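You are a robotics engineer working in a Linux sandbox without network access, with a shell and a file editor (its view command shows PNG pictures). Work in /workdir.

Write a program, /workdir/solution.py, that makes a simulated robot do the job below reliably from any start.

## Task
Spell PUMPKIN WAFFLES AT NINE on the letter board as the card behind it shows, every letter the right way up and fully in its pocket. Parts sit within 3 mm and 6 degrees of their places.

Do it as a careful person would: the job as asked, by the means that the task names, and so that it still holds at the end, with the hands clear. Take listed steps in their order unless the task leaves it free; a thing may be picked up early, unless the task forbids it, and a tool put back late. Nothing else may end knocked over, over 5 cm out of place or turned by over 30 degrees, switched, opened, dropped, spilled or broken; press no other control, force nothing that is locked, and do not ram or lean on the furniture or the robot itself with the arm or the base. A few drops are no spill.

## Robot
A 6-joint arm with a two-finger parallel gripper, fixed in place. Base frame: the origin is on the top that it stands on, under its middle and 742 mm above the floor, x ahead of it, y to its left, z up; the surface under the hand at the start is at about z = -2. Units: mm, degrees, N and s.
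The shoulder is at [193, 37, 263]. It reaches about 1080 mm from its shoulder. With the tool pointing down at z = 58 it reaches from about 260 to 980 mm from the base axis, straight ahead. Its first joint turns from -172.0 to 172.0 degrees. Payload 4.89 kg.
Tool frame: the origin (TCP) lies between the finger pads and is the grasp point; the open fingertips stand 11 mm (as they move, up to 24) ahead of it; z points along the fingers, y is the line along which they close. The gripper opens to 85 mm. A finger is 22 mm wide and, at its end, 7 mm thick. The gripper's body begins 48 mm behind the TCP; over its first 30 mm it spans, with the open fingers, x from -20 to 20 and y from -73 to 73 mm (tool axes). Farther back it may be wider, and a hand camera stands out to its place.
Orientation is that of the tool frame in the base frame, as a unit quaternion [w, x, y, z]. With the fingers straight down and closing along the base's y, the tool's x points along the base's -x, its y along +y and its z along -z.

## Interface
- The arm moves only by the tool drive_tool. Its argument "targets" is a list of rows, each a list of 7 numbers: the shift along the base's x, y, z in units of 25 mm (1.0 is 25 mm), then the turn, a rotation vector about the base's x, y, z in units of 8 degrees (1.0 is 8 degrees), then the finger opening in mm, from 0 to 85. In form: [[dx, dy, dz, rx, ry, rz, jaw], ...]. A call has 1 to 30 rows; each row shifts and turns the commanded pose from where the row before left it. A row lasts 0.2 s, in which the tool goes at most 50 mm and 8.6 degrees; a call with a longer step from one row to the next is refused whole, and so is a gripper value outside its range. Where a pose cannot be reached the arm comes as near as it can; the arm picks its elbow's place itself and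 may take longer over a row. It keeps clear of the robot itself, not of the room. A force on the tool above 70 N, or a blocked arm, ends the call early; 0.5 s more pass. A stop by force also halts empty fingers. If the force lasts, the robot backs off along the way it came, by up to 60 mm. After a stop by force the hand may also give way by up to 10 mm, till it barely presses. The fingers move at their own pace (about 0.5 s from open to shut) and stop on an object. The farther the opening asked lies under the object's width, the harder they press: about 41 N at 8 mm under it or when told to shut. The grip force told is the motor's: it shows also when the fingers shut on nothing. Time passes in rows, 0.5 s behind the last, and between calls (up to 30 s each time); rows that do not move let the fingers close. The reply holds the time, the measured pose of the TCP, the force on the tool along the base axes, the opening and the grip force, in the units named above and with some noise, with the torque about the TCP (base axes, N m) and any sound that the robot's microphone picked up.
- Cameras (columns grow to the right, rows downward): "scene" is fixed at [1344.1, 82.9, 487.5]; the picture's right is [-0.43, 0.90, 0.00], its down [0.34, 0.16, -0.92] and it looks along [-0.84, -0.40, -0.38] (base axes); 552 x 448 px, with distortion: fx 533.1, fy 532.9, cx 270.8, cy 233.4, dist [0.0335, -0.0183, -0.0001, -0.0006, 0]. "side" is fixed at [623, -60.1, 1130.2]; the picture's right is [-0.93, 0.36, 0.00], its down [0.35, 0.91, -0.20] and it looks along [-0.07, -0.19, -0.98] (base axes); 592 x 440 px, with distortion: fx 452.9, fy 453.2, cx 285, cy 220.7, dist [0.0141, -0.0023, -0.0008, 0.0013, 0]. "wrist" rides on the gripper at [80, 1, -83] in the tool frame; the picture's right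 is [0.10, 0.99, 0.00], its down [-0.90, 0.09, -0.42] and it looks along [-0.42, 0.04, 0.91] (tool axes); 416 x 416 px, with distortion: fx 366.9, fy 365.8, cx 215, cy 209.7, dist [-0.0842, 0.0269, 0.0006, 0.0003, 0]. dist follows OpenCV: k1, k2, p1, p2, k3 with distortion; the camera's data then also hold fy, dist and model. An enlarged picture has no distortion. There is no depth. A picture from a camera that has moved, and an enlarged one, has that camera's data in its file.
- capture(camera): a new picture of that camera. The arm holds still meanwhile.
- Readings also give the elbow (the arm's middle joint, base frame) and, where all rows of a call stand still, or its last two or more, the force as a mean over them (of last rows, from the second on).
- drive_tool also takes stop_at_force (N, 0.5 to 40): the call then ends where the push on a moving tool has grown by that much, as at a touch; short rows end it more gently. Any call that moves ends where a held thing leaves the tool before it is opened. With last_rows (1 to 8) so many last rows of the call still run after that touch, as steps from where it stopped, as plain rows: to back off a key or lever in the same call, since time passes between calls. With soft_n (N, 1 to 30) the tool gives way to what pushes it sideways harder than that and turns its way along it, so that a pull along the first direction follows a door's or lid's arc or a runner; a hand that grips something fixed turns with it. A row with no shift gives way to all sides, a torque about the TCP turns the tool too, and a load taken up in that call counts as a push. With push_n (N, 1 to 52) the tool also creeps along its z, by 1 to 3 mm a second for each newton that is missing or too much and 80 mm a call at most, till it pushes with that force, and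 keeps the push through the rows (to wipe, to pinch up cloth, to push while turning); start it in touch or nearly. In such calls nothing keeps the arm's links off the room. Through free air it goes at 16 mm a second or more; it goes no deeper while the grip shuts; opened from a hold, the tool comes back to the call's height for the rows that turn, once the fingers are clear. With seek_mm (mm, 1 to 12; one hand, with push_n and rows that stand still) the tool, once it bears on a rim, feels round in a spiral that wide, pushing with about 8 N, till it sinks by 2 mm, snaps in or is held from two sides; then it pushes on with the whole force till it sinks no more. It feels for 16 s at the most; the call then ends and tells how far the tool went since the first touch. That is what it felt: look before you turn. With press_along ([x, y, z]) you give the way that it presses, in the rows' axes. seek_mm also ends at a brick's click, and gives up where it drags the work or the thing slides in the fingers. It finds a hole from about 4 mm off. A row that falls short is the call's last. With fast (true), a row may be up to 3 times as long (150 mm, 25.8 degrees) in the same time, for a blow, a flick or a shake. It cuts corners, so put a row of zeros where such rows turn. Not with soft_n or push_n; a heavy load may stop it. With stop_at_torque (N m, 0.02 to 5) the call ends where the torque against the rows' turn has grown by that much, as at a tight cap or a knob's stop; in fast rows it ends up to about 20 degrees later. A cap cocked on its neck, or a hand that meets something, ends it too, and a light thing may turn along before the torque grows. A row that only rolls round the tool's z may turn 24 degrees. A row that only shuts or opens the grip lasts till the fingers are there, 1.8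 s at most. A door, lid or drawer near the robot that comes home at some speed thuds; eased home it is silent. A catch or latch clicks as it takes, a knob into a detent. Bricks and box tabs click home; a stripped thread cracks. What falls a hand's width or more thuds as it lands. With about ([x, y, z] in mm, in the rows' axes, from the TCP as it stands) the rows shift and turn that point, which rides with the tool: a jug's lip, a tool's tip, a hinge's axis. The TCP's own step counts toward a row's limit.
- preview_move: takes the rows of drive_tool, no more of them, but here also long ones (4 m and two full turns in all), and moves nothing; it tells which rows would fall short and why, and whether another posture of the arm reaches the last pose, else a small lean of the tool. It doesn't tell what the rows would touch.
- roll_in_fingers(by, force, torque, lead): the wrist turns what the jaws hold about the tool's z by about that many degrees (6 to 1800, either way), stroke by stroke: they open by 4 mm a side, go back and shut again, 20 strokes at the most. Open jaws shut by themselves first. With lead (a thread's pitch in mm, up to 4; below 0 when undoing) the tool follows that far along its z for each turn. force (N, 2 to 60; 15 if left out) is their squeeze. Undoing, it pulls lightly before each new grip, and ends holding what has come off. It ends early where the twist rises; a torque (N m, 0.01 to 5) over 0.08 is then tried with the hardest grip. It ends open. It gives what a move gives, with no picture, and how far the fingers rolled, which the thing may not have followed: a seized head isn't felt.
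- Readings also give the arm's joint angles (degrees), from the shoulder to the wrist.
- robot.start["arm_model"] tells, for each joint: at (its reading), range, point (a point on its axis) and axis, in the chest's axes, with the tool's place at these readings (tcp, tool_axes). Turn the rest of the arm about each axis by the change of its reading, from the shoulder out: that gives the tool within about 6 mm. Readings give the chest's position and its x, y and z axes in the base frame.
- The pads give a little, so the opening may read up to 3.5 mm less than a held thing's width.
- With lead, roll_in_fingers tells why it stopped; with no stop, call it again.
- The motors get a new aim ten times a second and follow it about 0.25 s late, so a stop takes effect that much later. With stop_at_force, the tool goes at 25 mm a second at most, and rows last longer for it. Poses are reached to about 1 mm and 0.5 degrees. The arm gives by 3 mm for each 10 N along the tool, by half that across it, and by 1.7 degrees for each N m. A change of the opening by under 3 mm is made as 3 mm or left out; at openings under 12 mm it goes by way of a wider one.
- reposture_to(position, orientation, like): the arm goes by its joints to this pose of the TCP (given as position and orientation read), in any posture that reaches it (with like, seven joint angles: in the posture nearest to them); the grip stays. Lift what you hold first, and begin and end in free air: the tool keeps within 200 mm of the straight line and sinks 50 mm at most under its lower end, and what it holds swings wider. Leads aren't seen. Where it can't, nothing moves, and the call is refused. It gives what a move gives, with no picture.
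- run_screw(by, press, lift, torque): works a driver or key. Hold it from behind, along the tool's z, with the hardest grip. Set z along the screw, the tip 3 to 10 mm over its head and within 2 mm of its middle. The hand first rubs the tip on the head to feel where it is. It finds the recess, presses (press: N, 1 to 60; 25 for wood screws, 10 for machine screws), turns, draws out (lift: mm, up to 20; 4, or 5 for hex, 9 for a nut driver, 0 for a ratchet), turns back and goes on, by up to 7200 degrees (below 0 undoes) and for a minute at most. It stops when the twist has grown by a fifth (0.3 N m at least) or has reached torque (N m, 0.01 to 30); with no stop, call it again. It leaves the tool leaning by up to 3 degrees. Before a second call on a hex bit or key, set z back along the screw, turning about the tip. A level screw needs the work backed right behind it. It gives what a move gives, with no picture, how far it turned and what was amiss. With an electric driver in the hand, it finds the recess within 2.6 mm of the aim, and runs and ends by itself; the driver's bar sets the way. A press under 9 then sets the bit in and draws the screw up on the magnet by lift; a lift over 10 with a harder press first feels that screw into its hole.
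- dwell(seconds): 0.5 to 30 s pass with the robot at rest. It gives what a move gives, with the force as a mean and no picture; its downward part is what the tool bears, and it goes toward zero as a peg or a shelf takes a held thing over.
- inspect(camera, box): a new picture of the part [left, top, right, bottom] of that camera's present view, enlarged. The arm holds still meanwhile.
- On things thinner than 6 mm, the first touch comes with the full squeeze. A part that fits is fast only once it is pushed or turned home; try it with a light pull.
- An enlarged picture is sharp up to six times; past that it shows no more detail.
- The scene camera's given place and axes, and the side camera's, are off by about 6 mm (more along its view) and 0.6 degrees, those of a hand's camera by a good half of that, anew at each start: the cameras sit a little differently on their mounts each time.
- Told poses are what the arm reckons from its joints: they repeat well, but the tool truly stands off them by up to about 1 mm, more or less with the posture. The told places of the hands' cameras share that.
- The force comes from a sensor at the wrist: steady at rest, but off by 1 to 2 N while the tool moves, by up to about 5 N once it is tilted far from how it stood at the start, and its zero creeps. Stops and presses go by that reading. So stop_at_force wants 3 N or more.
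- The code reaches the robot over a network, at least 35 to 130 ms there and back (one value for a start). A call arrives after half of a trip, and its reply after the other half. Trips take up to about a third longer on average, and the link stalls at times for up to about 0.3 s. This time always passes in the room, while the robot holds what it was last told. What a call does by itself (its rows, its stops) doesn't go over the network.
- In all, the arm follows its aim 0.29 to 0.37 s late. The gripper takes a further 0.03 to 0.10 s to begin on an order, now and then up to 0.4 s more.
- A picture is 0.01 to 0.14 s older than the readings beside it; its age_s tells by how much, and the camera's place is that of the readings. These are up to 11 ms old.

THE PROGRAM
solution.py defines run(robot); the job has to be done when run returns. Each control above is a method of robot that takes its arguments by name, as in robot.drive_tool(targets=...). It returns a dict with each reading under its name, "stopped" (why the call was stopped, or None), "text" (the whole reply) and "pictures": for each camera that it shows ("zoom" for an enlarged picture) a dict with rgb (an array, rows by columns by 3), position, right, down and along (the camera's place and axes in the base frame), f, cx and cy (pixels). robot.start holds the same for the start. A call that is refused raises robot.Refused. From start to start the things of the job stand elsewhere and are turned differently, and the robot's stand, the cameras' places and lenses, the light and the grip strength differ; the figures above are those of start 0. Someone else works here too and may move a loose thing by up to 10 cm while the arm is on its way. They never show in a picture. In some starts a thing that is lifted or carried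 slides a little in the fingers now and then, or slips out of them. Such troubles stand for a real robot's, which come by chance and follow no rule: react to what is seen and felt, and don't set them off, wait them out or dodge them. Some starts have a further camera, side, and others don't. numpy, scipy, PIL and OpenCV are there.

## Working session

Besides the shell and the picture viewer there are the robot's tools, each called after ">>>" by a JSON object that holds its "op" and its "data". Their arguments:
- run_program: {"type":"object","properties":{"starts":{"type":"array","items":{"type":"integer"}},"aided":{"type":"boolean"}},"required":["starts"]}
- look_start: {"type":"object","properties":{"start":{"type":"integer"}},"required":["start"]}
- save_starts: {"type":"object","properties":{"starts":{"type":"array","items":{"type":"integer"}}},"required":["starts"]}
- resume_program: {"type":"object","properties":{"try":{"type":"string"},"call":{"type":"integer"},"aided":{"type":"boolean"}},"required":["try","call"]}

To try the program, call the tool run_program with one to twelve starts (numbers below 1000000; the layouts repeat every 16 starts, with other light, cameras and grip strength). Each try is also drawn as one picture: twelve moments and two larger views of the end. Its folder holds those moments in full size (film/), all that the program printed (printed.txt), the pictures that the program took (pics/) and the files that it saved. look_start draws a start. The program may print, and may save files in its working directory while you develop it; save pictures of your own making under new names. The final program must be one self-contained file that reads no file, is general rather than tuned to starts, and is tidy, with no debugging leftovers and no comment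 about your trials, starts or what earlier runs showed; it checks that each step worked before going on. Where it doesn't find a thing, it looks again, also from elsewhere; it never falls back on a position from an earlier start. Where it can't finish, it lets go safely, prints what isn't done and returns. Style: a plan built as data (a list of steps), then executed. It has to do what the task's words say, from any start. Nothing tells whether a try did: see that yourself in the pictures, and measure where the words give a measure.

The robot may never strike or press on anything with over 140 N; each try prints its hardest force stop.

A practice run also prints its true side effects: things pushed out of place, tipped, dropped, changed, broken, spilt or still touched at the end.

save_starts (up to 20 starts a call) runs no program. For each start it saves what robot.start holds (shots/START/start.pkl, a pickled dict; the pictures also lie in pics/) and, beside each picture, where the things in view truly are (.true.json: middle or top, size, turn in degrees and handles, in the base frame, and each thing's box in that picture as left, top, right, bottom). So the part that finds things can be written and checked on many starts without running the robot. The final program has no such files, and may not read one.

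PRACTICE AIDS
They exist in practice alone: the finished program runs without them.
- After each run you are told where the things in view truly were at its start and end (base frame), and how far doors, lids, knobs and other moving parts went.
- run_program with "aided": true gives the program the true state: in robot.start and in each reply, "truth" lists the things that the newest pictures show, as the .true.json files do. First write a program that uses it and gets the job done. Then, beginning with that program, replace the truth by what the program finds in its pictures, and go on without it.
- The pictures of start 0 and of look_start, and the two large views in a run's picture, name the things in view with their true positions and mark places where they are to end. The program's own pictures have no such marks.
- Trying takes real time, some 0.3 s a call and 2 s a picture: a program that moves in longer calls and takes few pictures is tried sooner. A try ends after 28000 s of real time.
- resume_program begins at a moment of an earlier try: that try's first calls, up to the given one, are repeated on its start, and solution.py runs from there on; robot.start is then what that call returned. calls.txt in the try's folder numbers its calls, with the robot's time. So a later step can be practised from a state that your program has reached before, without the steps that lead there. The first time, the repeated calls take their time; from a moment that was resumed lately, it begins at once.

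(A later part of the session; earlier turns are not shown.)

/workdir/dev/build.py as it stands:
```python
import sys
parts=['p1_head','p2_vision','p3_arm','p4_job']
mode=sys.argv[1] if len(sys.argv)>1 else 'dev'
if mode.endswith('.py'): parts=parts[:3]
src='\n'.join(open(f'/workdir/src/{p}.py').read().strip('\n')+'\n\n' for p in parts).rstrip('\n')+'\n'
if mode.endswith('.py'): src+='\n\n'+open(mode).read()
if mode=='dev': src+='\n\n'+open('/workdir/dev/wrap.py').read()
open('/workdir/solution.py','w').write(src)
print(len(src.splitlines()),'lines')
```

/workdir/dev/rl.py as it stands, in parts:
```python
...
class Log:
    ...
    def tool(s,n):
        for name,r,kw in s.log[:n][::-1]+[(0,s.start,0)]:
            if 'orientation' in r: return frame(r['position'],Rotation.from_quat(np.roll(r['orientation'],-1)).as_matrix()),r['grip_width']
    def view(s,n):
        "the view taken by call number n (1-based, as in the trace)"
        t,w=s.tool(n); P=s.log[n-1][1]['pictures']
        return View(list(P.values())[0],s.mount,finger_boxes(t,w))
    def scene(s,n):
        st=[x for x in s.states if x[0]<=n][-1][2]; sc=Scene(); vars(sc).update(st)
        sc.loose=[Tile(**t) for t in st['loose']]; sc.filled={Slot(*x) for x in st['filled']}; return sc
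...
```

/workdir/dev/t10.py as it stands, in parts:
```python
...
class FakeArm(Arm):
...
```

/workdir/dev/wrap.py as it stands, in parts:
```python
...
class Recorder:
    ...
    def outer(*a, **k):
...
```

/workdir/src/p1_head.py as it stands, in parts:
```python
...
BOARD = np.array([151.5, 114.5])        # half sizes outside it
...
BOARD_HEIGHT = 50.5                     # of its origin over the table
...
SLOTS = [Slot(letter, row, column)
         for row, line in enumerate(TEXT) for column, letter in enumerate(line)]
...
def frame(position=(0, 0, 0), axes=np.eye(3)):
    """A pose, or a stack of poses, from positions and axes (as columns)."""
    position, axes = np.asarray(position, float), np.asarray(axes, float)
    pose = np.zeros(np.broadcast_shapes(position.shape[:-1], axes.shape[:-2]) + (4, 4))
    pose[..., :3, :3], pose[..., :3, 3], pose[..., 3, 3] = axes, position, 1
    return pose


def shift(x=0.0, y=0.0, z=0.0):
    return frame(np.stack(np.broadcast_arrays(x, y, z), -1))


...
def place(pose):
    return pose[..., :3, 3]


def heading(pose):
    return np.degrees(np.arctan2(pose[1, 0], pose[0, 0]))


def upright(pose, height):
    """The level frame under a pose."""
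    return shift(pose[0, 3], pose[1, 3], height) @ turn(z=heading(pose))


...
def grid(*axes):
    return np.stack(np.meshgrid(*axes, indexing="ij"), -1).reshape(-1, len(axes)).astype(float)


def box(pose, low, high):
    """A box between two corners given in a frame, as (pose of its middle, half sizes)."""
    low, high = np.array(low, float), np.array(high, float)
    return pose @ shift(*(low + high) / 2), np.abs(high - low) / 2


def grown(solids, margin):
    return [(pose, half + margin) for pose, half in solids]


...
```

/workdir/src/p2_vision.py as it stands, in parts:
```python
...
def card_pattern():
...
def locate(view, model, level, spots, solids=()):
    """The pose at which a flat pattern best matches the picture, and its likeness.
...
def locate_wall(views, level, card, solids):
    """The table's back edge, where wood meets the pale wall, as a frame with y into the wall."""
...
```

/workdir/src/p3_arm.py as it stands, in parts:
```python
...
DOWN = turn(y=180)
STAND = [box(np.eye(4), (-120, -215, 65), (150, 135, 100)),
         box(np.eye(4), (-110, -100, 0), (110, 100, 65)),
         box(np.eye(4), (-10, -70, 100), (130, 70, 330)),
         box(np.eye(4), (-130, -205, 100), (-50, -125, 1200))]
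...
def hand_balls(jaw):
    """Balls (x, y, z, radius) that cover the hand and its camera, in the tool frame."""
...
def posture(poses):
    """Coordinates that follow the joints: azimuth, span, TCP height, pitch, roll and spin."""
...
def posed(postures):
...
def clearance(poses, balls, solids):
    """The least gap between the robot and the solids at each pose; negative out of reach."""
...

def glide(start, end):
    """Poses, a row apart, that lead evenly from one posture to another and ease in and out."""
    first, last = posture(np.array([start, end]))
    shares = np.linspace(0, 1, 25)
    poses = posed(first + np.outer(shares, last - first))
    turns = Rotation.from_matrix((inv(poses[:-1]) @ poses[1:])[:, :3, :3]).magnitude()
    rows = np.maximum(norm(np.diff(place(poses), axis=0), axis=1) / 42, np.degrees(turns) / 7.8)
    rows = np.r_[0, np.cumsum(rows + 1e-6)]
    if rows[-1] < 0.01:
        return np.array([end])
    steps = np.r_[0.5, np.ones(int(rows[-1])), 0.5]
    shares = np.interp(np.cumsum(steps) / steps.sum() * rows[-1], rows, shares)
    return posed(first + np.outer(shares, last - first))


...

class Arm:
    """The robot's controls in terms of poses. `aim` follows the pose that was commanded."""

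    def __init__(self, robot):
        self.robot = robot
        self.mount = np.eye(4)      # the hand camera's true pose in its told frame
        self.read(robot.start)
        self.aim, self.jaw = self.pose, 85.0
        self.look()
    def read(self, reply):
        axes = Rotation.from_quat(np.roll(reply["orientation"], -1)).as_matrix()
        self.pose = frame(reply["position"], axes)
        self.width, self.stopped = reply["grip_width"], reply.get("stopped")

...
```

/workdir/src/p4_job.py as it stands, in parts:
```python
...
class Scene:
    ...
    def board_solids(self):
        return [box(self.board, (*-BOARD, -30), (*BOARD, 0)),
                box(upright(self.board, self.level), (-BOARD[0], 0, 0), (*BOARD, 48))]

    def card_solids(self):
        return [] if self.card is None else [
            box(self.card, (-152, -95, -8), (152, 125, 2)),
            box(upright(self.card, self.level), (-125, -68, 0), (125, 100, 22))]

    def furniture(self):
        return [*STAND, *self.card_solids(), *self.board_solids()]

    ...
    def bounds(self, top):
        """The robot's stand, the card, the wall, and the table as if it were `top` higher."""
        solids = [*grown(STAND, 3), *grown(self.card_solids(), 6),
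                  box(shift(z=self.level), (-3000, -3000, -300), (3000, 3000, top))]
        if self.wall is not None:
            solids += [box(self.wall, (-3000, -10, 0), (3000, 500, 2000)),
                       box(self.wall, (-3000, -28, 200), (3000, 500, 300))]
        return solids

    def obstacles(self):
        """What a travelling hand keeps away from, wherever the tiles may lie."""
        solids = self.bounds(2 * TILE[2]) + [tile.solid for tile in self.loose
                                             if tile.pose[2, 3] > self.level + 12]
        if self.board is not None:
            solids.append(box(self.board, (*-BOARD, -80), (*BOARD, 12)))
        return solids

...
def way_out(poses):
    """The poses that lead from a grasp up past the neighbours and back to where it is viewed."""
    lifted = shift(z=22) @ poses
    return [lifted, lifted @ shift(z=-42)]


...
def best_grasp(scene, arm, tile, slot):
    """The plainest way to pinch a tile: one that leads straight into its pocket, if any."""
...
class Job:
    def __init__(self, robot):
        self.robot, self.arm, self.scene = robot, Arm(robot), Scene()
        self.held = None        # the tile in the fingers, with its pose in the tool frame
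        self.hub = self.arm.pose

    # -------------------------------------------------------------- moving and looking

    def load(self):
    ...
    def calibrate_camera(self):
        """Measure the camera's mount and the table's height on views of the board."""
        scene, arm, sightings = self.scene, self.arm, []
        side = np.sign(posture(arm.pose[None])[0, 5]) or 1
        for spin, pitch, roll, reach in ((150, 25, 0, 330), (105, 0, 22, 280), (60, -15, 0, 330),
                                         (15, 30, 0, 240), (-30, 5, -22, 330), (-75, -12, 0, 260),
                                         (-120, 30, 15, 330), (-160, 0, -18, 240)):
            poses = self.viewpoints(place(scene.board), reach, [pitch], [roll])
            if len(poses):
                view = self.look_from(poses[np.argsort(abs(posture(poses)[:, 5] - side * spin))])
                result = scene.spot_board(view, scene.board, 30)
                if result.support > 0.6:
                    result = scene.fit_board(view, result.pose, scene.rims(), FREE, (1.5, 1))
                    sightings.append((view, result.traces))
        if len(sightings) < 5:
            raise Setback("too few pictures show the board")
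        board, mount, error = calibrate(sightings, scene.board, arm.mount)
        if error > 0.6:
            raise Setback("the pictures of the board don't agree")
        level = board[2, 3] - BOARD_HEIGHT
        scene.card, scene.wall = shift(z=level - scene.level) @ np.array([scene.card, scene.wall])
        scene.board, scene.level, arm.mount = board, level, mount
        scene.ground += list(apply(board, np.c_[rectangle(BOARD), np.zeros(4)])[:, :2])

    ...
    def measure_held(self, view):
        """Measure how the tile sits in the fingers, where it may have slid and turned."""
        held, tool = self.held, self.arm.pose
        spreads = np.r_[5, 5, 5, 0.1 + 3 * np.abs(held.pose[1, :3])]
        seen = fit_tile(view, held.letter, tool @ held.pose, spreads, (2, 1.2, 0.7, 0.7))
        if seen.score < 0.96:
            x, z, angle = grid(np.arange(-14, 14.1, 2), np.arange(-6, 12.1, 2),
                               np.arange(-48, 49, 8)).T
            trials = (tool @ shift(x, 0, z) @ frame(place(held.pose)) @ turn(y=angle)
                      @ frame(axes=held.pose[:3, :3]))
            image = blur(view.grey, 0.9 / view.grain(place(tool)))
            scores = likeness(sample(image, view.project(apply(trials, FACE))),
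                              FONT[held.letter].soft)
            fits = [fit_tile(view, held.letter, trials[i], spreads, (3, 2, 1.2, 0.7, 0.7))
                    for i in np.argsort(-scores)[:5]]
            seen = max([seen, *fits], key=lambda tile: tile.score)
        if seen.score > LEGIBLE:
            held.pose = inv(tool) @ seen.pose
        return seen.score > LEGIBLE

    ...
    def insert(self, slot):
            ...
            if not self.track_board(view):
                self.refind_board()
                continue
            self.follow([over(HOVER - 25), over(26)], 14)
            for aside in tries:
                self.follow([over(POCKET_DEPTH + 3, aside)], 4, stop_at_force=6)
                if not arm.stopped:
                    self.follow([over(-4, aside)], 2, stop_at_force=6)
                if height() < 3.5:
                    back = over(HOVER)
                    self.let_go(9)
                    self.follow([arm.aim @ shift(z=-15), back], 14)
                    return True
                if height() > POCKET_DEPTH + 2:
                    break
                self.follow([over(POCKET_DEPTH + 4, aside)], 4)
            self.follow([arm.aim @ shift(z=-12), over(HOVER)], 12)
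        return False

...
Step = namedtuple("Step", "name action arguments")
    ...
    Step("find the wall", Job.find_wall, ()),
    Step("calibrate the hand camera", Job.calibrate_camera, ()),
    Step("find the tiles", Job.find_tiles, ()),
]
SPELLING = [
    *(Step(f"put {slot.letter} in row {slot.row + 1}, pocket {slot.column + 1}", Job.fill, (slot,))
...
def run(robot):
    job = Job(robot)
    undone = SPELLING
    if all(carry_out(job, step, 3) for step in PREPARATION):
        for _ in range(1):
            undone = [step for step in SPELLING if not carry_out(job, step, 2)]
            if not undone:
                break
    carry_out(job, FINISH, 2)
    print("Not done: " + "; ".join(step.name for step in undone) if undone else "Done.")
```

View /workdir/dev/m.png

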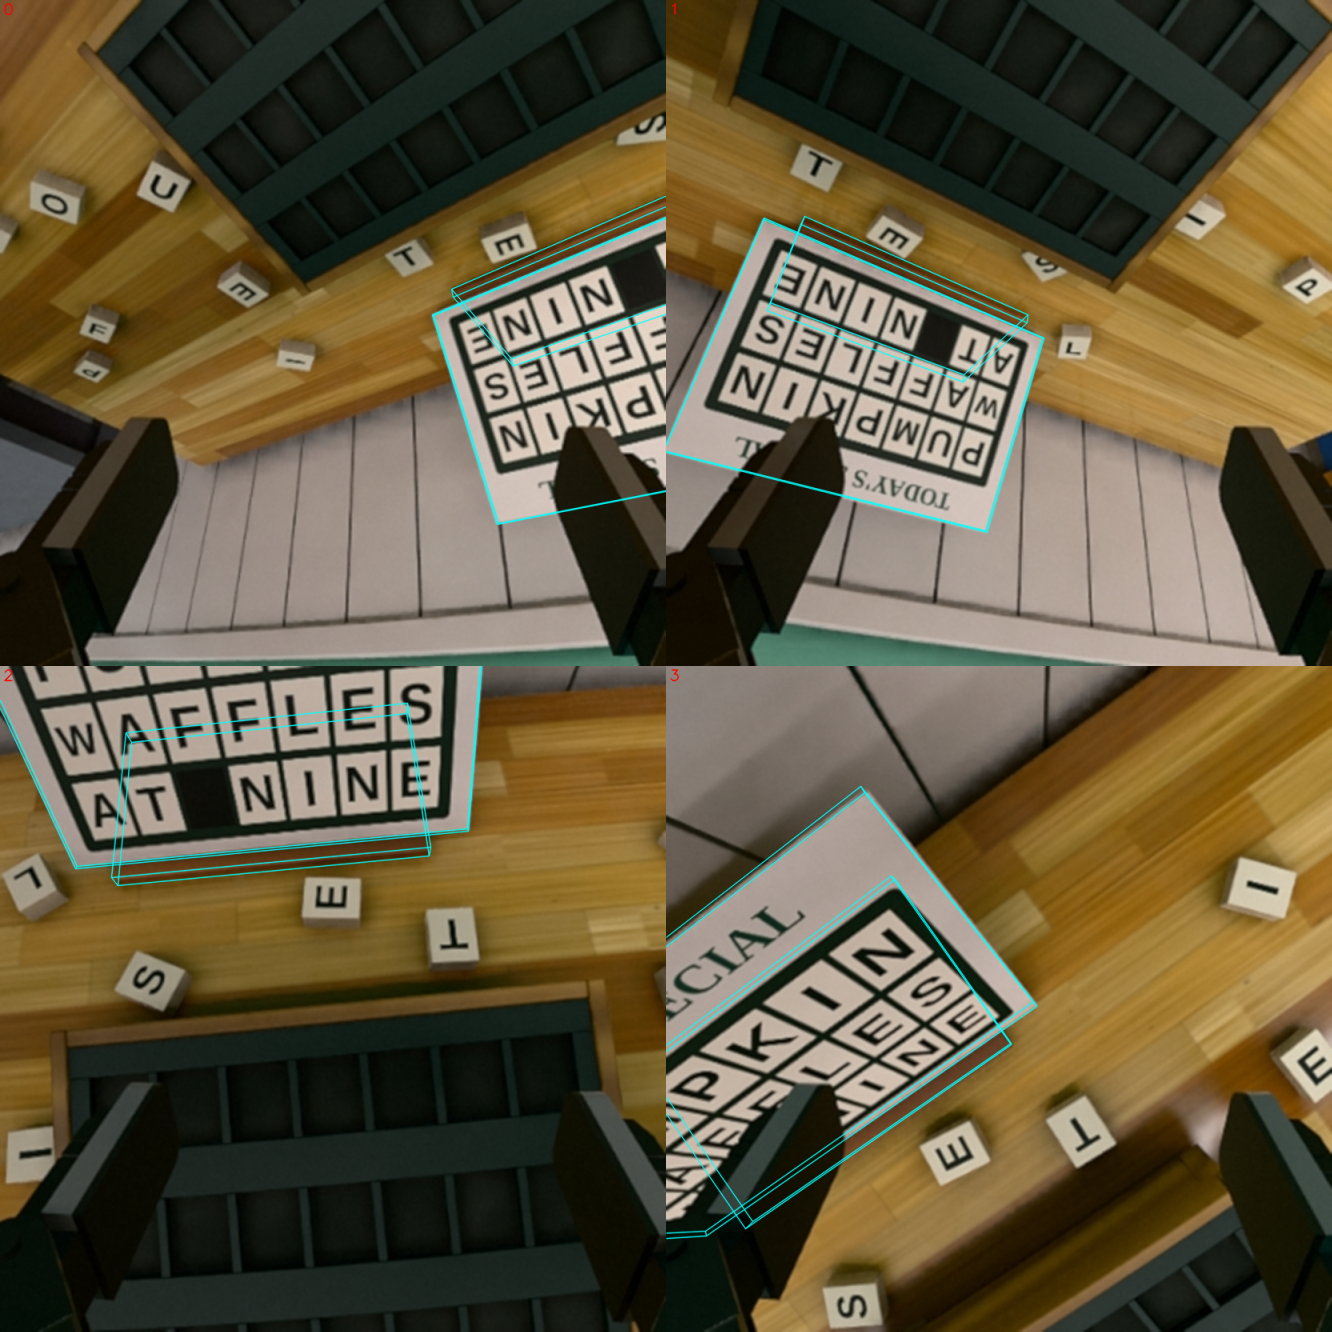

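```bash
cd /workdir && python3 - <<'EOF'
p='src/p3_arm.py'; s=open(p).read()
a=s.index('def glide('); b=s.index('class Arm:')
s=s[:a]+'''def glide(start, end, pace=1.0):
    """Poses, a row apart, that lead evenly from one posture to another and ease in and out."""
    first, last = posture(np.array([start, end]))
    shares = np.linspace(0, 1, 25)
    poses = posed(first + np.outer(shares, last - first))
    turns = Rotation.from_matrix((inv(poses[:-1]) @ poses[1:])[:, :3, :3]).magnitude()
    rows = np.maximum(norm(np.diff(place(poses), axis=0), axis=1) / 42, np.degrees(turns) / 7.8)
    rows = np.r_[0, np.cumsum(rows / pace + 1e-6)]
    if rows[-1] < 0.01:
        return np.array([end])
    steps = np.r_[0.5, np.ones(int(rows[-1])), 0.5]
    shares = np.interp(np.cumsum(steps) / steps.sum() * rows[-1], rows, shares)
    return posed(first + np.outer(shares, last - first))


def plain_ways(start, goal, via):
    """Ways that rise, cross over (if need be by way of another pose) and sink."""
    def raised(pose, height):
        return shift(z=max(0, height - pose[2, 3])) @ pose

    middle = posture(via[None])
    middle[0, 5] = np.clip(posture(np.array([start, goal]))[:, 5].mean(), -160, 160)
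    for detour, height in product((False, True), (0, 110, 150, 200, 260, 330)):
        middle[0, 2] = max(height, 150)
        for first, last in ((1, 1), (1, 0), (0, 1), (0, 0))[:4 if height else 1]:
            corners = [start, raised(start, height * first), *posed(middle)[:detour],
                       raised(goal, height * last), goal]
            yield np.concatenate([glide(a, b) for a, b in zip(corners, corners[1:])
                                  if a is start or not np.allclose(a, b)])


def winding_way(start, goal, is_clear):
    """A slow way out of a tight place, found by growing random trees from both ends."""
    def joins(a, b):
        return is_clear(glide(a, b, 0.4))

    random = np.random.default_rng(0)
    trees = [[start]], [[goal]]
    for side in (0, 1) * 400:
        branch = trees[side][random.integers(len(trees[side]))]
        step = random.normal((0, 0, 30, 0, 0, 0), (5, 50, 50, 12, 8, 30))
        pose = posed(posture(branch[-1][None]) + step)[0]
        if joins(branch[-1], pose):
            trees[side].append([*branch, pose])
            other = trees[1 - side][random.integers(len(trees[1 - side]))]
            if joins(pose, other[-1]):
                corners = [*branch, pose, *other[::-1]][::-1 if side else 1]
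                legs = []
                while len(corners) > 1:
                    far = next(i for i in range(len(corners) - 1, 0, -1)
                               if i == 1 or joins(corners[0], corners[i]))
                    legs.append(glide(corners[0], corners[far], 0.4))
                    corners = corners[far:]
                return np.concatenate(legs)
    return None


def route(start, goal, via, balls, solids):
    """A short way that keeps well clear of the solids, or None."""
    ends = clearance(np.array([start, goal]), balls, solids)
    if ends[1] < -3:
        return None
    least = np.clip(ends.min() - 2, -60, 12)
    ways = []
    for way in plain_ways(start, goal, via):
        gaps = clearance(way, balls, solids)
        if gaps.min() > least:
            ways.append((len(way) + np.maximum(30 - gaps, 0).sum() / 4, way))
        if len(ways) > 5:
            break
    if ways:
        return min(ways, key=lambda entry: entry[0])[1]
    return winding_way(start, goal, lambda way: clearance(way, balls, solids).min() > least)


'''+s[b:]
open(p,'w').write(s)

p='src/p4_job.py'; s=open(p).read()
s=s.replace('''            box(self.card, (-152, -95, -8), (152, 125, 2)),
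            box(upright(self.card, self.level), (-125, -68, 0), (125, 100, 22))]''','''            box(self.card, (-150, -90, -6), (150, 121, 0)),
            box(upright(self.card, self.level), (-120, -54, 0), (120, 90, 12))]''')
s=s.replace('''        solids = [*grown(STAND, 3), *grown(self.card_solids(), 6),''','''        solids = [*grown([*STAND, *self.card_solids()], 3),''')
s=s.replace('''            solids.append(box(self.board, (*-BOARD, -80), (*BOARD, 12)))''','''            solids += [*self.board_solids(), box(self.board, (-132, -89, 0), (132, 89, 12))]''')
s=s.replace('''        level = board[2, 3] - BOARD_HEIGHT
        scene.card, scene.wall = shift(z=level - scene.level) @ np.array([scene.card, scene.wall])
        scene.board, scene.level, arm.mount = board, level, mount
''','''        scene.board, scene.level, arm.mount = board, board[2, 3] - BOARD_HEIGHT, mount
''')
s=s.replace('''    Step("calibrate the hand camera", Job.calibrate_camera, ()),
''','''    Step("calibrate the hand camera", Job.calibrate_camera, ()),
    Step("measure the card", Job.find_card, ()),
    Step("measure the wall", Job.find_wall, ()),
''')
s=s.replace('''        self.hub = self.arm.pose

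''','''        self.hub = self.arm.pose
        self.depth_errors = [0.5]   # how much too high the camera saw held tiles, as told by touch

''')
s=s.replace('''            held.pose = inv(tool) @ seen.pose
        return''','''            ray = place(inv(tool) @ seen.pose) - place(self.arm.camera)
            held.pose = frame(ray / ray[2] * np.median(self.depth_errors)) @ inv(tool) @ seen.pose
        return''')
s=s.replace('''                if height() < 3.5:
                    back''','''                if height() < 3.5:
                    self.depth_errors.append(np.median(self.depth_errors) + height())
                    back''')
s=s.replace("for _ in range(1):","for _ in range(2):")
open(p,'w').write(s)
EOF
cd dev && cat > t15.py <<'EOF'
from t10 import *
def refit(L,sc):
    spots=grid(np.arange(-30,31,10),np.arange(-30,31,10),(-4,0,4))+(*place(sc.card)[:2],heading(sc.card))
    sc.card=locate(L.view(6),card_pattern(),sc.level,spots)[0]; sc.wall=locate_wall([L.view(8),L.view(10)],sc.level,sc.card,sc.furniture())[0]
for run,n,letter,slot in (('10_1',390,'E',SLOTS[-1]),('10_3',330,'L',SLOTS[11])):
  for re_ in (0,1):
    L=Log(run); sc=L.scene(n); arm=FakeArm(L.tool(n)[0]); t=[t for t in sc.loose if t.letter==letter][0]
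    if re_: refit(L,sc)
    t0=time.time(); g=best_grasp(sc,arm,t,slot); print(run,re_,g.cost,time.time()-t0)
    if g.pose is None: continue
    back=way_out(g.pose)[1]; t0=time.time(); b=hand_balls(g.jaw)
    w=route(arm.aim,back,frame(place(sc.board))@DOWN,b,sc.obstacles()); print(posture(back[None]),None if w is None else (len(w),clearance(w,b,sc.obstacles()).min()),time.time()-t0)
    t0=time.time(); least=np.clip(clearance(back[None],b,sc.obstacles())[0]-2,-60,12); w=winding_way(arm.aim,back,lambda w:clearance(w,b,sc.obstacles()).min()>least); print(least,None if w is None else len(w),time.time()-t0)
EOF
python3 t15.py
```

```text
10_1 0 12.362696082087702 0.061885833740234375
[[ 17.93 546.1   85.21  -3.48   9.38  69.56]] (46, np.float64(11.363075328693952)) 0.1462078094482422
9.363075328693952 46 0.030690908432006836
10_1 1 12.309334285335874 0.05323457717895508
[[ 27.74 499.11  83.49 -17.5   -9.83 151.56]] (33, np.float64(3.9975548891219432)) 0.032454490661621094
1.9975548891219432 75 0.010796785354614258
10_3 0 14.635001684020494 0.09274816513061523
[[ -43.57  898.91   83.37   -3.16    9.49 -108.49]] (27, np.float64(13.07052305592498)) 0.019635438919067383
11.070523055924838 53 0.008943796157836914
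10_3 1 11.436376587646441 0.04587984085083008
[[ -44.15  901.14   83.37   -1.87    9.83 -100.81]] (26, np.float64(16.46791636526836)) 0.017096281051635742
12.0 51 0.00863957405090332
```

```bash
cd /workdir && python3 dev/build.py dev
```

```text
1546 lines
```

>>> {"op": "run_program", "data": {"starts": [4,5,6,7,8,9]}}

```text
start 4: the program ran to its end; ended at 791 s after 458 calls; force stops 0; side effects: none; picture: runs/011_start4/film.png
truly, at the start (base frame, mm): letter p tile middle [508.0, -45.0, 2.0], turned 84.0 degrees; letter u tile middle [626.0, -646.0, 2.0], turned -69.0 degrees; letter m tile middle [540.0, -674.0, 2.0], turned 71.0 degrees; letter p tile middle [458.0, -784.0, 2.0], turned 96.0 degrees; letter k tile middle [409.0, -134.0, 2.0], turned -17.0 degrees; letter i tile middle [389.0, 14.0, 2.0], turned 160.0 degrees; letter n tile middle [291.0, -647.0, 2.0], turned 33.0 degrees; letter w tile middle [487.0, -615.0, 2.0], turned -48.0 degrees; letter a tile middle [225.0, -834.0, 2.0], turned 80.0 degrees; letter f tile middle [460.0, -946.0, 2.0], turned 121.0 degrees; letter f tile middle [214.0, -197.0, 2.0], turned -109.0 degrees; letter l tile middle [166.0, -634.0, 2.0], turned 164.0 degrees; letter e tile middle [586.0, -476.0, 2.0], turned -27.0 degrees; letter s tile middle [171.0, -305.0, 2.0], turned -74.0 degrees; letter a tile middle [502.0, -168.0, 2.0], turned 147.0 degrees; letter t tile middle [290.0, -837.0, 2.0], turned 101.0 degrees
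truly, at the end (base frame, mm): letter p tile middle [462.0, -411.0, 59.0], turned -77.0 degrees; letter u tile middle [444.0, -337.0, 59.0], turned -76.0 degrees; letter m tile middle [452.0, -375.0, 59.0], turned -76.0 degrees; letter p tile middle [435.0, -300.0, 59.0], turned -77.0 degrees; letter k tile middle [470.0, -449.0, 59.0], turned -77.0 degrees; letter i tile middle [479.0, -486.0, 59.0], turned -77.0 degrees; letter n tile middle [487.0, -522.0, 59.0], turned -76.0 degrees; letter w tile middle [371.0, -316.0, 45.0], turned -77.0 degrees; letter a tile middle [380.0, -353.0, 45.0], turned -76.0 degrees; letter f tile middle [389.0, -390.0, 45.0], turned -77.0 degrees; letter f tile middle [397.0, -427.0, 45.0], turned -77.0 degrees; letter l tile middle [406.0, -463.0, 45.0], turned -77.0 degrees; letter e tile middle [415.0, -500.0, 46.0], turned -77.0 degrees; letter s tile middle [424.0, -538.0, 46.0], turned -77.0 degrees; letter a tile middle [502.0, -168.0, 2.0], turned 150.0 degrees; letter t tile middle [290.0, -837.0, 2.0], turned 104.0 degrees
Setback in 'find the tiles': the arm fell short: None
Setback in 'put A in row 3, pocket 1': the fingers did not get hold of its tile
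Setback in 'put A in row 3, pocket 1': the fingers did not get hold of its tile
Setback in 'put T in row 3, pocket 2': the fingers did not get hold of its tile
Setback in 'put T in row 3, pocket 2': the fingers did not get hold of its tile
Setback in 'put A in row 3, pocket 1': the fingers did not get hold of its tile
Setback in 'put A in row 3, pocket 1': the fingers did not get hold of its tile
Setback in 'put T in row 3, pocket 2': the fingers did not get hold of its tile
Setback in 'put T in row 3, pocket 2': the fingers did not get hold of its tile
Not done: put A in row 3, pocket 1; put T in row 3, pocket 2

start 5: the program ran to its end; ended at 626 s after 370 calls; force stops 1, the hardest at 70 N; side effects: none; picture: runs/011_start5/film.png
truly, at the start (base frame, mm): letter p tile middle [262.0, 269.0, 2.0], turned -16.0 degrees; letter u tile middle [780.0, -262.0, 2.0], turned -110.0 degrees; letter m tile middle [755.0, -185.0, 2.0], turned -121.0 degrees; letter p tile middle [581.0, -355.0, 2.0], turned -82.0 degrees; letter k tile middle [376.0, 104.0, 2.0], turned 107.0 degrees; letter i tile middle [971.0, -142.0, 2.0], turned 35.0 degrees; letter n tile middle [338.0, 35.0, 2.0], turned 92.0 degrees; letter w tile middle [631.0, 11.0, 2.0], turned -100.0 degrees; letter a tile middle [486.0, -292.0, 2.0], turned -41.0 degrees; letter f tile middle [509.0, 244.0, 2.0], turned -136.0 degrees; letter f tile middle [180.0, -112.0, 2.0], turned 136.0 degrees; letter l tile middle [877.0, -197.0, 2.0], turned 23.0 degrees; letter e tile middle [783.0, -108.0, 2.0], turned 24.0 degrees; letter s tile middle [413.0, -345.0, 2.0], turned -103.0 degrees; letter a tile middle [717.0, -47.0, 2.0], turned -91.0 degrees; letter t tile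 middle [406.0, -237.0, 2.0], turned 56.0 degrees
truly, at the end (base frame, mm): letter p tile middle [567.0, -74.0, 60.0], turned -38.0 degrees; letter u tile middle [507.0, -27.0, 60.0], turned -38.0 degrees; letter m tile middle [537.0, -51.0, 60.0], turned -38.0 degrees; letter p tile middle [477.0, -4.0, 60.0], turned -38.0 degrees; letter k tile middle [597.0, -97.0, 60.0], turned -38.0 degrees; letter i tile middle [517.0, -201.0, 32.0], turned -37.0 degrees; letter n tile middle [547.0, -224.0, 32.0], turned -38.0 degrees; letter w tile middle [437.0, -56.0, 46.0], turned -38.0 degrees; letter a tile middle [397.0, -108.0, 32.0], turned -38.0 degrees; letter f tile middle [497.0, -102.0, 46.0], turned -38.0 degrees; letter f tile middle [178.0, -115.0, 2.0], turned 141.0 degrees; letter l tile middle [557.0, -149.0, 46.0], turned -38.0 degrees; letter e tile middle [587.0, -172.0, 46.0], turned -38.0 degrees; letter s tile middle [617.0, -195.0, 46.0], turned -38.0 degrees; letter a tile middle [467.0, -79.0, 46.0], turned -38.0 degrees; letter t tile middle [427.0, -131.0, 32.0], turned -38.0 degrees
Setback in 'put F in row 2, pocket 4': the fingers did not get hold of its tile
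Setback in 'put F in row 2, pocket 4': the fingers did not get hold of its tile
Setback in 'put F in row 2, pocket 4': the fingers did not get hold of its tile
Setback in 'put F in row 2, pocket 4': the fingers did not get hold of its tile
Not done: put F in row 2, pocket 4

start 6: the program ran to its end; ended at 627 s after 375 calls; force stops 0; side effects: none; picture: runs/011_start6/film.png
truly, at the start (base frame, mm): letter p tile middle [504.0, 170.0, 1.0], turned 52.0 degrees; letter u tile middle [510.0, -353.0, 1.0], turned 62.0 degrees; letter m tile middle [1017.0, -307.0, 1.0], turned -165.0 degrees; letter p tile middle [465.0, 329.0, 1.0], turned 89.0 degrees; letter k tile middle [697.0, -570.0, 1.0], turned 19.0 degrees; letter i tile middle [864.0, -416.0, 1.0], turned -148.0 degrees; letter n tile middle [712.0, -488.0, 1.0], turned -138.0 degrees; letter w tile middle [444.0, 98.0, 1.0], turned -9.0 degrees; letter a tile middle [919.0, -78.0, 1.0], turned 37.0 degrees; letter f tile middle [613.0, -334.0, 1.0], turned -17.0 degrees; letter f tile middle [503.0, 46.0, 1.0], turned 161.0 degrees; letter l tile middle [568.0, 219.0, 1.0], turned 78.0 degrees; letter e tile middle [422.0, -298.0, 1.0], turned 103.0 degrees; letter s tile middle [437.0, 196.0, 1.0], turned 62.0 degrees; letter a tile middle [662.0, 108.0, 1.0], turned -110.0 degrees; letter t tile middle [701.0, -340.0, 1.0], turned -174.0 degrees
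truly, at the end (base frame, mm): letter p tile middle [619.0, -62.0, 59.0], turned 8.0 degrees; letter u tile middle [543.0, -73.0, 59.0], turned 8.0 degrees; letter m tile middle [581.0, -67.0, 59.0], turned 8.0 degrees; letter p tile middle [506.0, -78.0, 59.0], turned 8.0 degrees; letter k tile middle [656.0, -56.0, 59.0], turned 8.0 degrees; letter i tile middle [694.0, -51.0, 59.0], turned 8.0 degrees; letter n tile middle [638.0, -192.0, 31.0], turned 8.0 degrees; letter w tile middle [515.0, -143.0, 45.0], turned 8.0 degrees; letter a tile middle [553.0, -138.0, 45.0], turned 8.0 degrees; letter f tile middle [591.0, -132.0, 45.0], turned 8.0 degrees; letter f tile middle [629.0, -127.0, 45.0], turned 8.0 degrees; letter l tile middle [666.0, -121.0, 45.0], turned 8.0 degrees; letter e tile middle [704.0, -116.0, 45.0], turned 8.0 degrees; letter s tile middle [742.0, -110.0, 45.0], turned 8.0 degrees; letter a tile middle [525.0, -208.0, 31.0], turned 8.0 degrees; letter t tile middle [563.0, -202.0, 31.0], turned 8.0 degrees
Done.

start 7: the program ran to its end; ended at 765 s after 443 calls; force stops 0; side effects: none; picture: runs/011_start7/film.png
truly, at the start (base frame, mm): letter p tile middle [942.0, -185.0, 5.0], turned -31.0 degrees; letter u tile middle [367.0, -56.0, 5.0], turned 60.0 degrees; letter m tile middle [525.0, 47.0, 5.0], turned -150.0 degrees; letter p tile middle [697.0, -634.0, 5.0], turned 0.0 degrees; letter k tile middle [1005.0, -289.0, 5.0], turned 113.0 degrees; letter i tile middle [306.0, -151.0, 5.0], turned 115.0 degrees; letter n tile middle [313.0, 155.0, 5.0], turned -42.0 degrees; letter w tile middle [437.0, -534.0, 5.0], turned 27.0 degrees; letter a tile middle [901.0, -412.0, 5.0], turned 91.0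 degrees; letter f tile middle [462.0, -413.0, 5.0], turned -125.0 degrees; letter f tile middle [746.0, -403.0, 5.0], turned 145.0 degrees; letter l tile middle [283.0, 230.0, 5.0], turned -129.0 degrees; letter e tile middle [605.0, -433.0, 5.0], turned -10.0 degrees; letter s tile middle [772.0, -545.0, 5.0], turned 9.0 degrees; letter a tile middle [383.0, 88.0, 5.0], turned -25.0 degrees; letter t tile middle [647.0, -527.0, 5.0], turned -22.0 degrees
truly, at the end (base frame, mm): letter p tile middle [942.0, -184.0, 5.0], turned -28.0 degrees; letter u tile middle [539.0, -98.0, 63.0], turned -41.0 degrees; letter m tile middle [568.0, -124.0, 62.0], turned -41.0 degrees; letter p tile middle [510.0, -74.0, 62.0], turned -41.0 degrees; letter k tile middle [624.0, -174.0, 62.0], turned -41.0 degrees; letter i tile middle [538.0, -273.0, 35.0], turned 139.0 degrees; letter n tile middle [682.0, -225.0, 62.0], turned -41.0 degrees; letter w tile middle [467.0, -123.0, 49.0], turned -41.0 degrees; letter a tile middle [424.0, -172.0, 35.0], turned -41.0 degrees; letter f tile middle [524.0, -173.0, 48.0], turned -41.0 degrees; letter f tile middle [746.0, -403.0, 5.0], turned 148.0 degrees; letter l tile middle [581.0, -223.0, 48.0], turned -41.0 degrees; letter e tile middle [610.0, -248.0, 48.0], turned -41.0 degrees; letter s tile middle [638.0, -274.0, 48.0], turned -41.0 degrees; letter a tile middle [495.0, -148.0, 48.0], turned -41.0 degrees; letter t tile middle [452.0, -197.0, 35.0], turned -41.0 degrees
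Setback in 'put P in row 1, pocket 4': the fingers did not get hold of its tile
Setback in 'put P in row 1, pocket 4': the fingers did not get hold of its tile
Setback in 'put F in row 2, pocket 4': the fingers did not get hold of its tile
Setback in 'put F in row 2, pocket 4': the fingers did not get hold of its tile
Setback in 'put S in row 2, pocket 7': the S slipped out of the fingers
Setback in 'put N in row 3, pocket 4': the fingers did not get hold of its tile
Setback in 'put N in row 3, pocket 4': the fingers did not get hold of its tile
Setback in 'put N in row 3, pocket 6': the fingers did not get hold of its tile
Setback in 'put N in row 3, pocket 6': the fingers did not get hold of its tile
Setback in 'put E in row 3, pocket 7': the E slipped out of the fingers
Setback in 'put P in row 1, pocket 4': the fingers did not get hold of its tile
Setback in 'put P in row 1, pocket 4': the fingers did not get hold of its tile
Setback in 'put F in row 2, pocket 4': the fingers did not get hold of its tile
Setback in 'put F in row 2, pocket 4': the fingers did not get hold of its tile
Setback in 'put N in row 3, pocket 4': the fingers did not get hold of its tile
Setback in 'put N in row 3, pocket 4': the fingers did not get hold of its tile
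Setback in 'put N in row 3, pocket 6': the fingers did not get hold of its tile
Setback in 'put N in row 3, pocket 6': the fingers did not get hold of its tile
Not done: put P in row 1, pocket 4; put F in row 2, pocket 4; put N in row 3, pocket 4; put N in row 3, pocket 6

start 8: the program ran to its end; ended at 680 s after 380 calls; force stops 0; side effects: none; picture: runs/011_start8/film.png
truly, at the start (base frame, mm): letter p tile middle [392.0, 221.0, 4.0], turned 101.0 degrees; letter u tile middle [331.0, -327.0, 4.0], turned 83.0 degrees; letter m tile middle [300.0, 162.0, 4.0], turned -126.0 degrees; letter p tile middle [653.0, -455.0, 4.0], turned 37.0 degrees; letter k tile middle [667.0, -514.0, 4.0], turned 100.0 degrees; letter i tile middle [869.0, -546.0, 4.0], turned 60.0 degrees; letter n tile middle [409.0, 49.0, 4.0], turned 148.0 degrees; letter w tile middle [592.0, -11.0, 4.0], turned -118.0 degrees; letter a tile middle [844.0, -359.0, 4.0], turned 174.0 degrees; letter f tile middle [757.0, -651.0, 4.0], turned 152.0 degrees; letter f tile middle [771.0, -338.0, 4.0], turned 174.0 degrees; letter l tile middle [444.0, -350.0, 4.0], turned -94.0 degrees; letter e tile middle [341.0, -183.0, 4.0], turned -156.0 degrees; letter s tile middle [908.0, -302.0, 4.0], turned -119.0 degrees; letter a tile middle [298.0, -104.0, 4.0], turned -50.0 degrees; letter t tile middle [525.0, 46.0, 4.0], turned -44.0 degrees
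truly, at the end (base frame, mm): letter p tile middle [605.0, -154.0, 62.0], turned -30.0 degrees; letter u tile middle [540.0, -116.0, 62.0], turned -30.0 degrees; letter m tile middle [573.0, -136.0, 62.0], turned -30.0 degrees; letter p tile middle [506.0, -97.0, 62.0], turned -30.0 degrees; letter k tile middle [638.0, -174.0, 62.0], turned -30.0 degrees; letter i tile middle [573.0, -287.0, 34.0], turned -30.0 degrees; letter n tile middle [703.0, -212.0, 62.0], turned -30.0 degrees; letter w tile middle [474.0, -154.0, 48.0], turned -30.0 degrees; letter a tile middle [507.0, -172.0, 48.0], turned -30.0 degrees; letter f tile middle [572.0, -211.0, 48.0], turned -30.0 degrees; letter f tile middle [540.0, -192.0, 48.0], turned -30.0 degrees; letter l tile middle [605.0, -230.0, 48.0], turned -30.0 degrees; letter e tile middle [638.0, -250.0, 48.0], turned -30.0 degrees; letter s tile middle [671.0, -268.0, 48.0], turned -30.0 degrees; letter a tile middle [440.0, -210.0, 34.0], turned -30.0 degrees; letter t tile middle [473.0, -229.0, 34.0], turned -30.0 degrees
Setback in 'put A in row 3, pocket 1': the A slipped out of the fingers
Done.

start 9: the program ran to its end; ended at 723 s after 430 calls; force stops 0; side effects: none; picture: runs/011_start9/film.png
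truly, at the start (base frame, mm): letter p tile middle [392.0, 172.0, 0.0], turned -34.0 degrees; letter u tile middle [787.0, -467.0, 0.0], turned -170.0 degrees; letter m tile middle [822.0, -322.0, 0.0], turned -86.0 degrees; letter p tile middle [185.0, 67.0, 0.0], turned -66.0 degrees; letter k tile middle [340.0, -338.0, 0.0], turned -33.0 degrees; letter i tile middle [463.0, -621.0, 0.0], turned 7.0 degrees; letter n tile middle [542.0, -567.0, 0.0], turned -59.0 degrees; letter w tile middle [684.0, -624.0, 0.0], turned 21.0 degrees; letter a tile middle [776.0, -372.0, 0.0], turned 138.0 degrees; letter f tile middle [263.0, -273.0, 0.0], turned -153.0 degrees; letter f tile middle [690.0, -393.0, 0.0], turned -168.0 degrees; letter l tile middle [402.0, -44.0, 0.0], turned 20.0 degrees; letter e tile middle [892.0, -587.0, 0.0], turned -178.0 degrees; letter s tile middle [557.0, -87.0, 0.0], turned 113.0 degrees; letter a tile middle [912.0, -423.0, 0.0], turned 38.0 degrees; letter t tile middle [698.0, -239.0, 0.0], turned -142.0 degrees
truly, at the end (base frame, mm): letter p tile middle [483.0, -142.0, 57.0], turned -47.0 degrees; letter u tile middle [509.0, -170.0, 57.0], turned -47.0 degrees; letter m tile middle [536.0, -198.0, 57.0], turned -47.0 degrees; letter p tile middle [561.0, -226.0, 57.0], turned -47.0 degrees; letter k tile middle [587.0, -253.0, 57.0], turned -47.0 degrees; letter i tile middle [613.0, -281.0, 58.0], turned -47.0 degrees; letter n tile middle [639.0, -309.0, 57.0], turned -47.0 degrees; letter w tile middle [435.0, -187.0, 43.0], turned -47.0 degrees; letter a tile middle [388.0, -232.0, 30.0], turned -47.0 degrees; letter f tile middle [487.0, -242.0, 44.0], turned -47.0 degrees; letter f tile middle [690.0, -394.0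, 0.0], turned -172.0 degrees; letter l tile middle [539.0, -298.0, 43.0], turned -47.0 degrees; letter e tile middle [543.0, -398.0, 30.0], turned -47.0 degrees; letter s tile middle [591.0, -353.0, 44.0], turned -47.0 degrees; letter a tile middle [462.0, -215.0, 44.0], turned -47.0 degrees; letter t tile middle [413.0, -259.0, 30.0], turned -47.0 degrees
Setback in 'put A in row 2, pocket 2': the fingers did not get hold of its tile
Setback in 'put A in row 2, pocket 2': the fingers did not get hold of its tile
Setback in 'put F in row 2, pocket 4': the fingers did not get hold of its tile
Setback in 'put F in row 2, pocket 4': the fingers did not get hold of its tile
Setback in 'put F in row 2, pocket 4': the fingers did not get hold of its tile
Setback in 'put F in row 2, pocket 4': the fingers did not get hold of its tile
Not done: put F in row 2, pocket 4
```

```bash
cd /workdir && python3 dev/sm.py 11 | grep -v "did not get hold" | cut -c1-330; grep -n -B6 "did not get hold" runs/011_start4/trace.txt | head -20 | cut -c1-200;  grep -n -B8 "did not get hold" runs/011_start5/trace.txt | head -40 | cut -c1-300
```

```text
## 011_start4 ['[26] calibrate n 8 level -7.08 tilt [11.94 -0.06  0.01] mount [-2.1  -0.27 -1.31 -0.3  -0.32 -0.13] err 0.18'] ['card at [-110.     6.5] score 0.149', 'card at [-114.    7.] score 0.150']
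  contacts 18 rim 0 seated z -0.05+-0.25 slid med [ 0.28  0.   -0.56] big [array([ 0.53, -0.12, -2.5 , -0.04,  0.49,  0.09]), array([ 0.21, -0.05, -2.77,  0.02, -1.08,  0.05]), array([-0.06,  4.74,  0.53,  0.21, -0.1 ,  0.44]), array([ 0.5 ,  0.98, -2.9 ,  0.02,  0.08, -0.03]), array([-0.11,  0.19, -3.88,  0.02, -4.86,  0.06])]
  seated 18 mean [ 0.15 -0.09 -0.28 -0.43  0.12 -0.07] max [0.67 0.51 0.58 0.93 0.96 0.45] set_down 5 notes 58 min track 0.91 cpu 36
## 011_start5 ['[26] calibrate n 8 level -7.21 tilt [11.88 -0.05  0.  ] mount [-2.   -1.99 -2.61 -0.02  0.02  0.05] err 0.16'] ['card at [-104.    -1.5] score 0.157', 'card at [-106.    -1.5] score 0.154']
  contacts 19 rim 1 seated z -0.03+-0.30 slid med [ 0.21 -0.14 -0.48] big []
  seated 19 mean [-0.02 -0.23  0.27 -0.43  0.27 -0.12] max [0.85 0.72 0.87 0.85 0.64 0.54] set_down 1 notes 34 min track 0.86 cpu 28
   [259]    reply: stopped in row 7: the force on the tool passed its limit at 70 N (the readings are from after the stop); the commanded pose is now the measured one {} F [-0.6, 0.8, -0.8] w 40.0 t 451.7
## 011_start6 ['[26] calibrate n 7 level -8.35 tilt [12.07 -0.02  0.  ] mount [ 1.4   1.07  3.9  -0.16  0.17  0.13] err 0.18'] ['card at [-102.     4.5] score 0.098', 'card at [-108.     4.5] score 0.099']
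  contacts 20 rim 0 seated z 0.02+-0.24 slid med [-0.02 -0.01 -0.51] big [array([ 0.11,  0.22, -3.6 ,  0.06, -0.51, -0.04]), array([ 1.11, -0.49, -2.98, -0.05, -4.41, -0.06]), array([-1.08, -0.14, -2.74, -0.04, -0.17, -0.11]), array([-0.51, -0.08, -2.96, -0.1 , -1.63, -0.18])]
  seated 20 mean [ 0.14 -0.39  0.31 -0.21  0.28  0.01] max [0.81 0.73 0.75 0.72 0.99 0.32] set_down 3 notes 36 min track 0.86 cpu 28
## 011_start7 ['[26] calibrate n 6 level -4.40 tilt [11.98  0.01 -0.  ] mount [-1.36  1.23 -4.47 -0.44 -0.28 -0.17] err 0.19'] ['card at [-114.     0.5] score 0.156', 'card at [-118.    1.] score 0.153']
  contacts 16 rim 0 seated z 0.04+-0.30 slid med [ 0.35  0.05 -0.76] big [array([ 0.29, -0.34, -3.69, -0.04,  0.88,  0.07]), array([ 0.94,  0.08, -3.72, -0.04,  0.22,  0.06]), array([-0.26, -0.38, -0.79, -0.13,  2.04,  0.14]), array([ 0.09,  0.31, -3.07, -0.05,  4.4 ,  0.07])]
  seated 16 mean [ 0.08 -0.18 -0.35 -0.39  0.26  0.02] max [0.65 0.76 0.69 0.92 1.83 0.32] set_down 2 notes 50 min track 0.85 cpu 32
   [116] measure_held False slid [ 0. -0.  0.  0. -0. -0.] at [-4.97  0.53 21.37]
   [254]    reply: stopped in row 5: the held thing left the tool; the commanded pose is now the measured one {} F [-1.1, -0.3, -0.8] w 25.6 t 454.2
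   [254] insert RAISED the S slipped out of the fingers
   [362]    reply: stopped in row 7: the held thing left the tool; the commanded pose is now the measured one {} F [0.0, -0.1, 0.0] w 18.4 t 635.7
   [362] set_down RAISED the E slipped out of the fingers
## 011_start8 ['[26] calibrate n 8 level -4.82 tilt [11.94 -0.05  0.01] mount [ 2.24 -0.29 -0.4  -0.07 -0.07  0.06] err 0.15'] ['card at [-88.    0.5] score 0.165', 'card at [-90.    0.5] score 0.165']
  contacts 20 rim 0 seated z 0.07+-0.56 slid med [ 0.4  -0.08 -0.53] big [array([ 0.41,  0.09, -2.66, -0.1 ,  2.62,  0.13]), array([ 0.73, -0.16, -4.28, -0.03,  1.84, -0.04]), array([-0.88,  0.18, -4.53,  0.07, -0.08,  0.09]), array([ 0.48, -0.13, -4.19,  0.03,  3.18, -0.02]), array([-0.57, -0.09, -4.45, -0.01, -0.27,  0.  ])]
  seated 20 mean [ 0.18 -0.33 -0.52 -0.31  0.08 -0.13] max [0.66 0.79 0.94 0.94 0.97 0.39] set_down 3 notes 36 min track 0.89 cpu 30
   [265]    reply: stopped in row 6: the held thing left the tool; the commanded pose is now the measured one {} F [0.1, 0.6, 1.1] w 26.4 t 488.2
   [265] take RAISED the A slipped out of the fingers
   [317] measure_held False slid [-0.  0.  0. -0. -0.  0.] at [-3.4  -0.33 21.02]
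## 011_start9 ['[26] calibrate n 5 level -9.30 tilt [12.04  0.04 -0.  ] mount [ 2.13  1.3  -1.82 -0.21  0.   -0.27] err 0.22'] ['card at [-112.   10.] score 0.132', 'card at [-114.    9.] score 0.136']
  contacts 19 rim 0 seated z 0.03+-0.40 slid med [ 0.29 -0.07 -0.85] big [array([ 0.03,  1.03, -0.05,  3.12, -0.  ,  0.05]), array([-0.02, -0.07, -1.13, -0.01, -3.29,  0.06])]
  seated 19 mean [ 0.41 -0.15 -0.54 -0.48  0.07  0.11] max [0.9  0.79 0.97 1.   1.57 0.48] set_down 5 notes 42 min track 0.71 cpu 29
   [319] measure_held False slid [-0.  0.  0.  0.  0.  0.] at [ 4.42  0.06 22.31]
   [321] measure_held False slid [-0.  0.  0.  0.  0.  0.] at [ 4.42  0.06 22.31]
277-[324] insert True
278-[325] is_seated True S 1.00 [ 0.47  0.02 -0.22 -0.49  0.05 -0.09]
279-[325] == STEP put A in row 3, pocket 1 cpu 32
280-[325] best_grasp A at [ 502.31 -167.96    1.92] 147 cost 1.9 jaw 56.0 tilt 0
281-[327] note AEINNORT
282-[327] best_grasp A at [ 501.81 -168.26    1.92] 147 cost 1.2 jaw 56.0 tilt 0
283:[332] take RAISED the fingers did not get hold of its tile
284-[332] best_grasp A at [ 501.81 -168.26    1.92] 147 cost 1.2 jaw 56.0 tilt 0
285-[334] note AEINNORT
286-[334] best_grasp A at [ 501.75 -168.68    1.92] 148 cost 1.2 jaw 56.0 tilt 0
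287:[339] take RAISED the fingers did not get hold of its tile
288-[339] == STEP put T in row 3, pocket 2 cpu 33
289-[339] best_grasp T at [ 289.46 -836.99    1.92] 102 cost 1.6 jaw 56.0 tilt 0
290-[341] note AEINNORT
291-[341] best_grasp T at [ 289.16 -837.08    1.92] 101 cost 1.2 jaw 56.0 tilt 0
292:[346] take RAISED the fingers did not get hold of its tile
293-[346] best_grasp T at [ 289.16 -837.08    1.92] 101 cost 1.2 jaw 56.0 tilt 0
294-[348] note AEINNORT
295-[348] best_grasp T at [ 289.36 -837.04    1.92] 102 cost 1.2 jaw 56.0 tilt 0
296:[353] take RAISED the fingers did not get hold of its tile
171-[189]    reply: stopped in row 7: touch {} F [0.0, 0.5, 0.5] w 40.0 t 344.1
172-[189]    lowered [ 0.11  0.13 -0.05]
173-[191] insert True
174-[192] is_seated True F 0.99 [ 0.11 -0.15  0.31 -0.15  0.29  0.17]
175-[192] == STEP put F in row 2, pocket 4 cpu 24
176-[192] best_grasp F at [ 179.35 -112.36    1.79] 136 cost 15.4 jaw 56.0 tilt 48
177-[194] note AEEFILNNORST
178-[194] best_grasp F at [ 179.27 -112.09    1.78] 136 cost 15.2 jaw 56.0 tilt 48
179:[199] take RAISED the fingers did not get hold of its tile
180-[199] best_grasp F at [ 179.27 -112.09    1.78] 136 cost 15.2 jaw 56.0 tilt 48
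181-[201] note AEEFILNNORST
182-[201] best_grasp F at [ 178.84 -112.54    1.78] 137 cost 15.2 jaw 56.0 tilt 48
183:[206] take RAISED the fingers did not get hold of its tile
--
315-[351] == STEP put N in row 1, pocket 7 cpu 28
316-[351] == STEP put W in row 2, pocket 1 cpu 28
317-[351] == STEP put A in row 2, pocket 2 cpu 28
318-[351] == STEP put F in row 2, pocket 3 cpu 28
319-[351] == STEP put F in row 2, pocket 4 cpu 28
320-[351] best_grasp F at [ 178.84 -112.54    1.78] 137 cost 15.4 jaw 56.0 tilt 48
321-[353] note FOR
322-[353] best_grasp F at [ 178.2  -113.29    1.78] 138 cost 15.2 jaw 56.0 tilt 48
323:[358] take RAISED the fingers did not get hold of its tile
324-[358] best_grasp F at [ 178.2  -113.29    1.78] 138 cost 15.2 jaw 56.0 tilt 48
325-[360] note FOR
326-[360] best_grasp F at [ 177.75 -113.49    1.78] 139 cost 15.2 jaw 56.0 tilt 48
327:[365] take RAISED the fingers did not get hold of its tile
```

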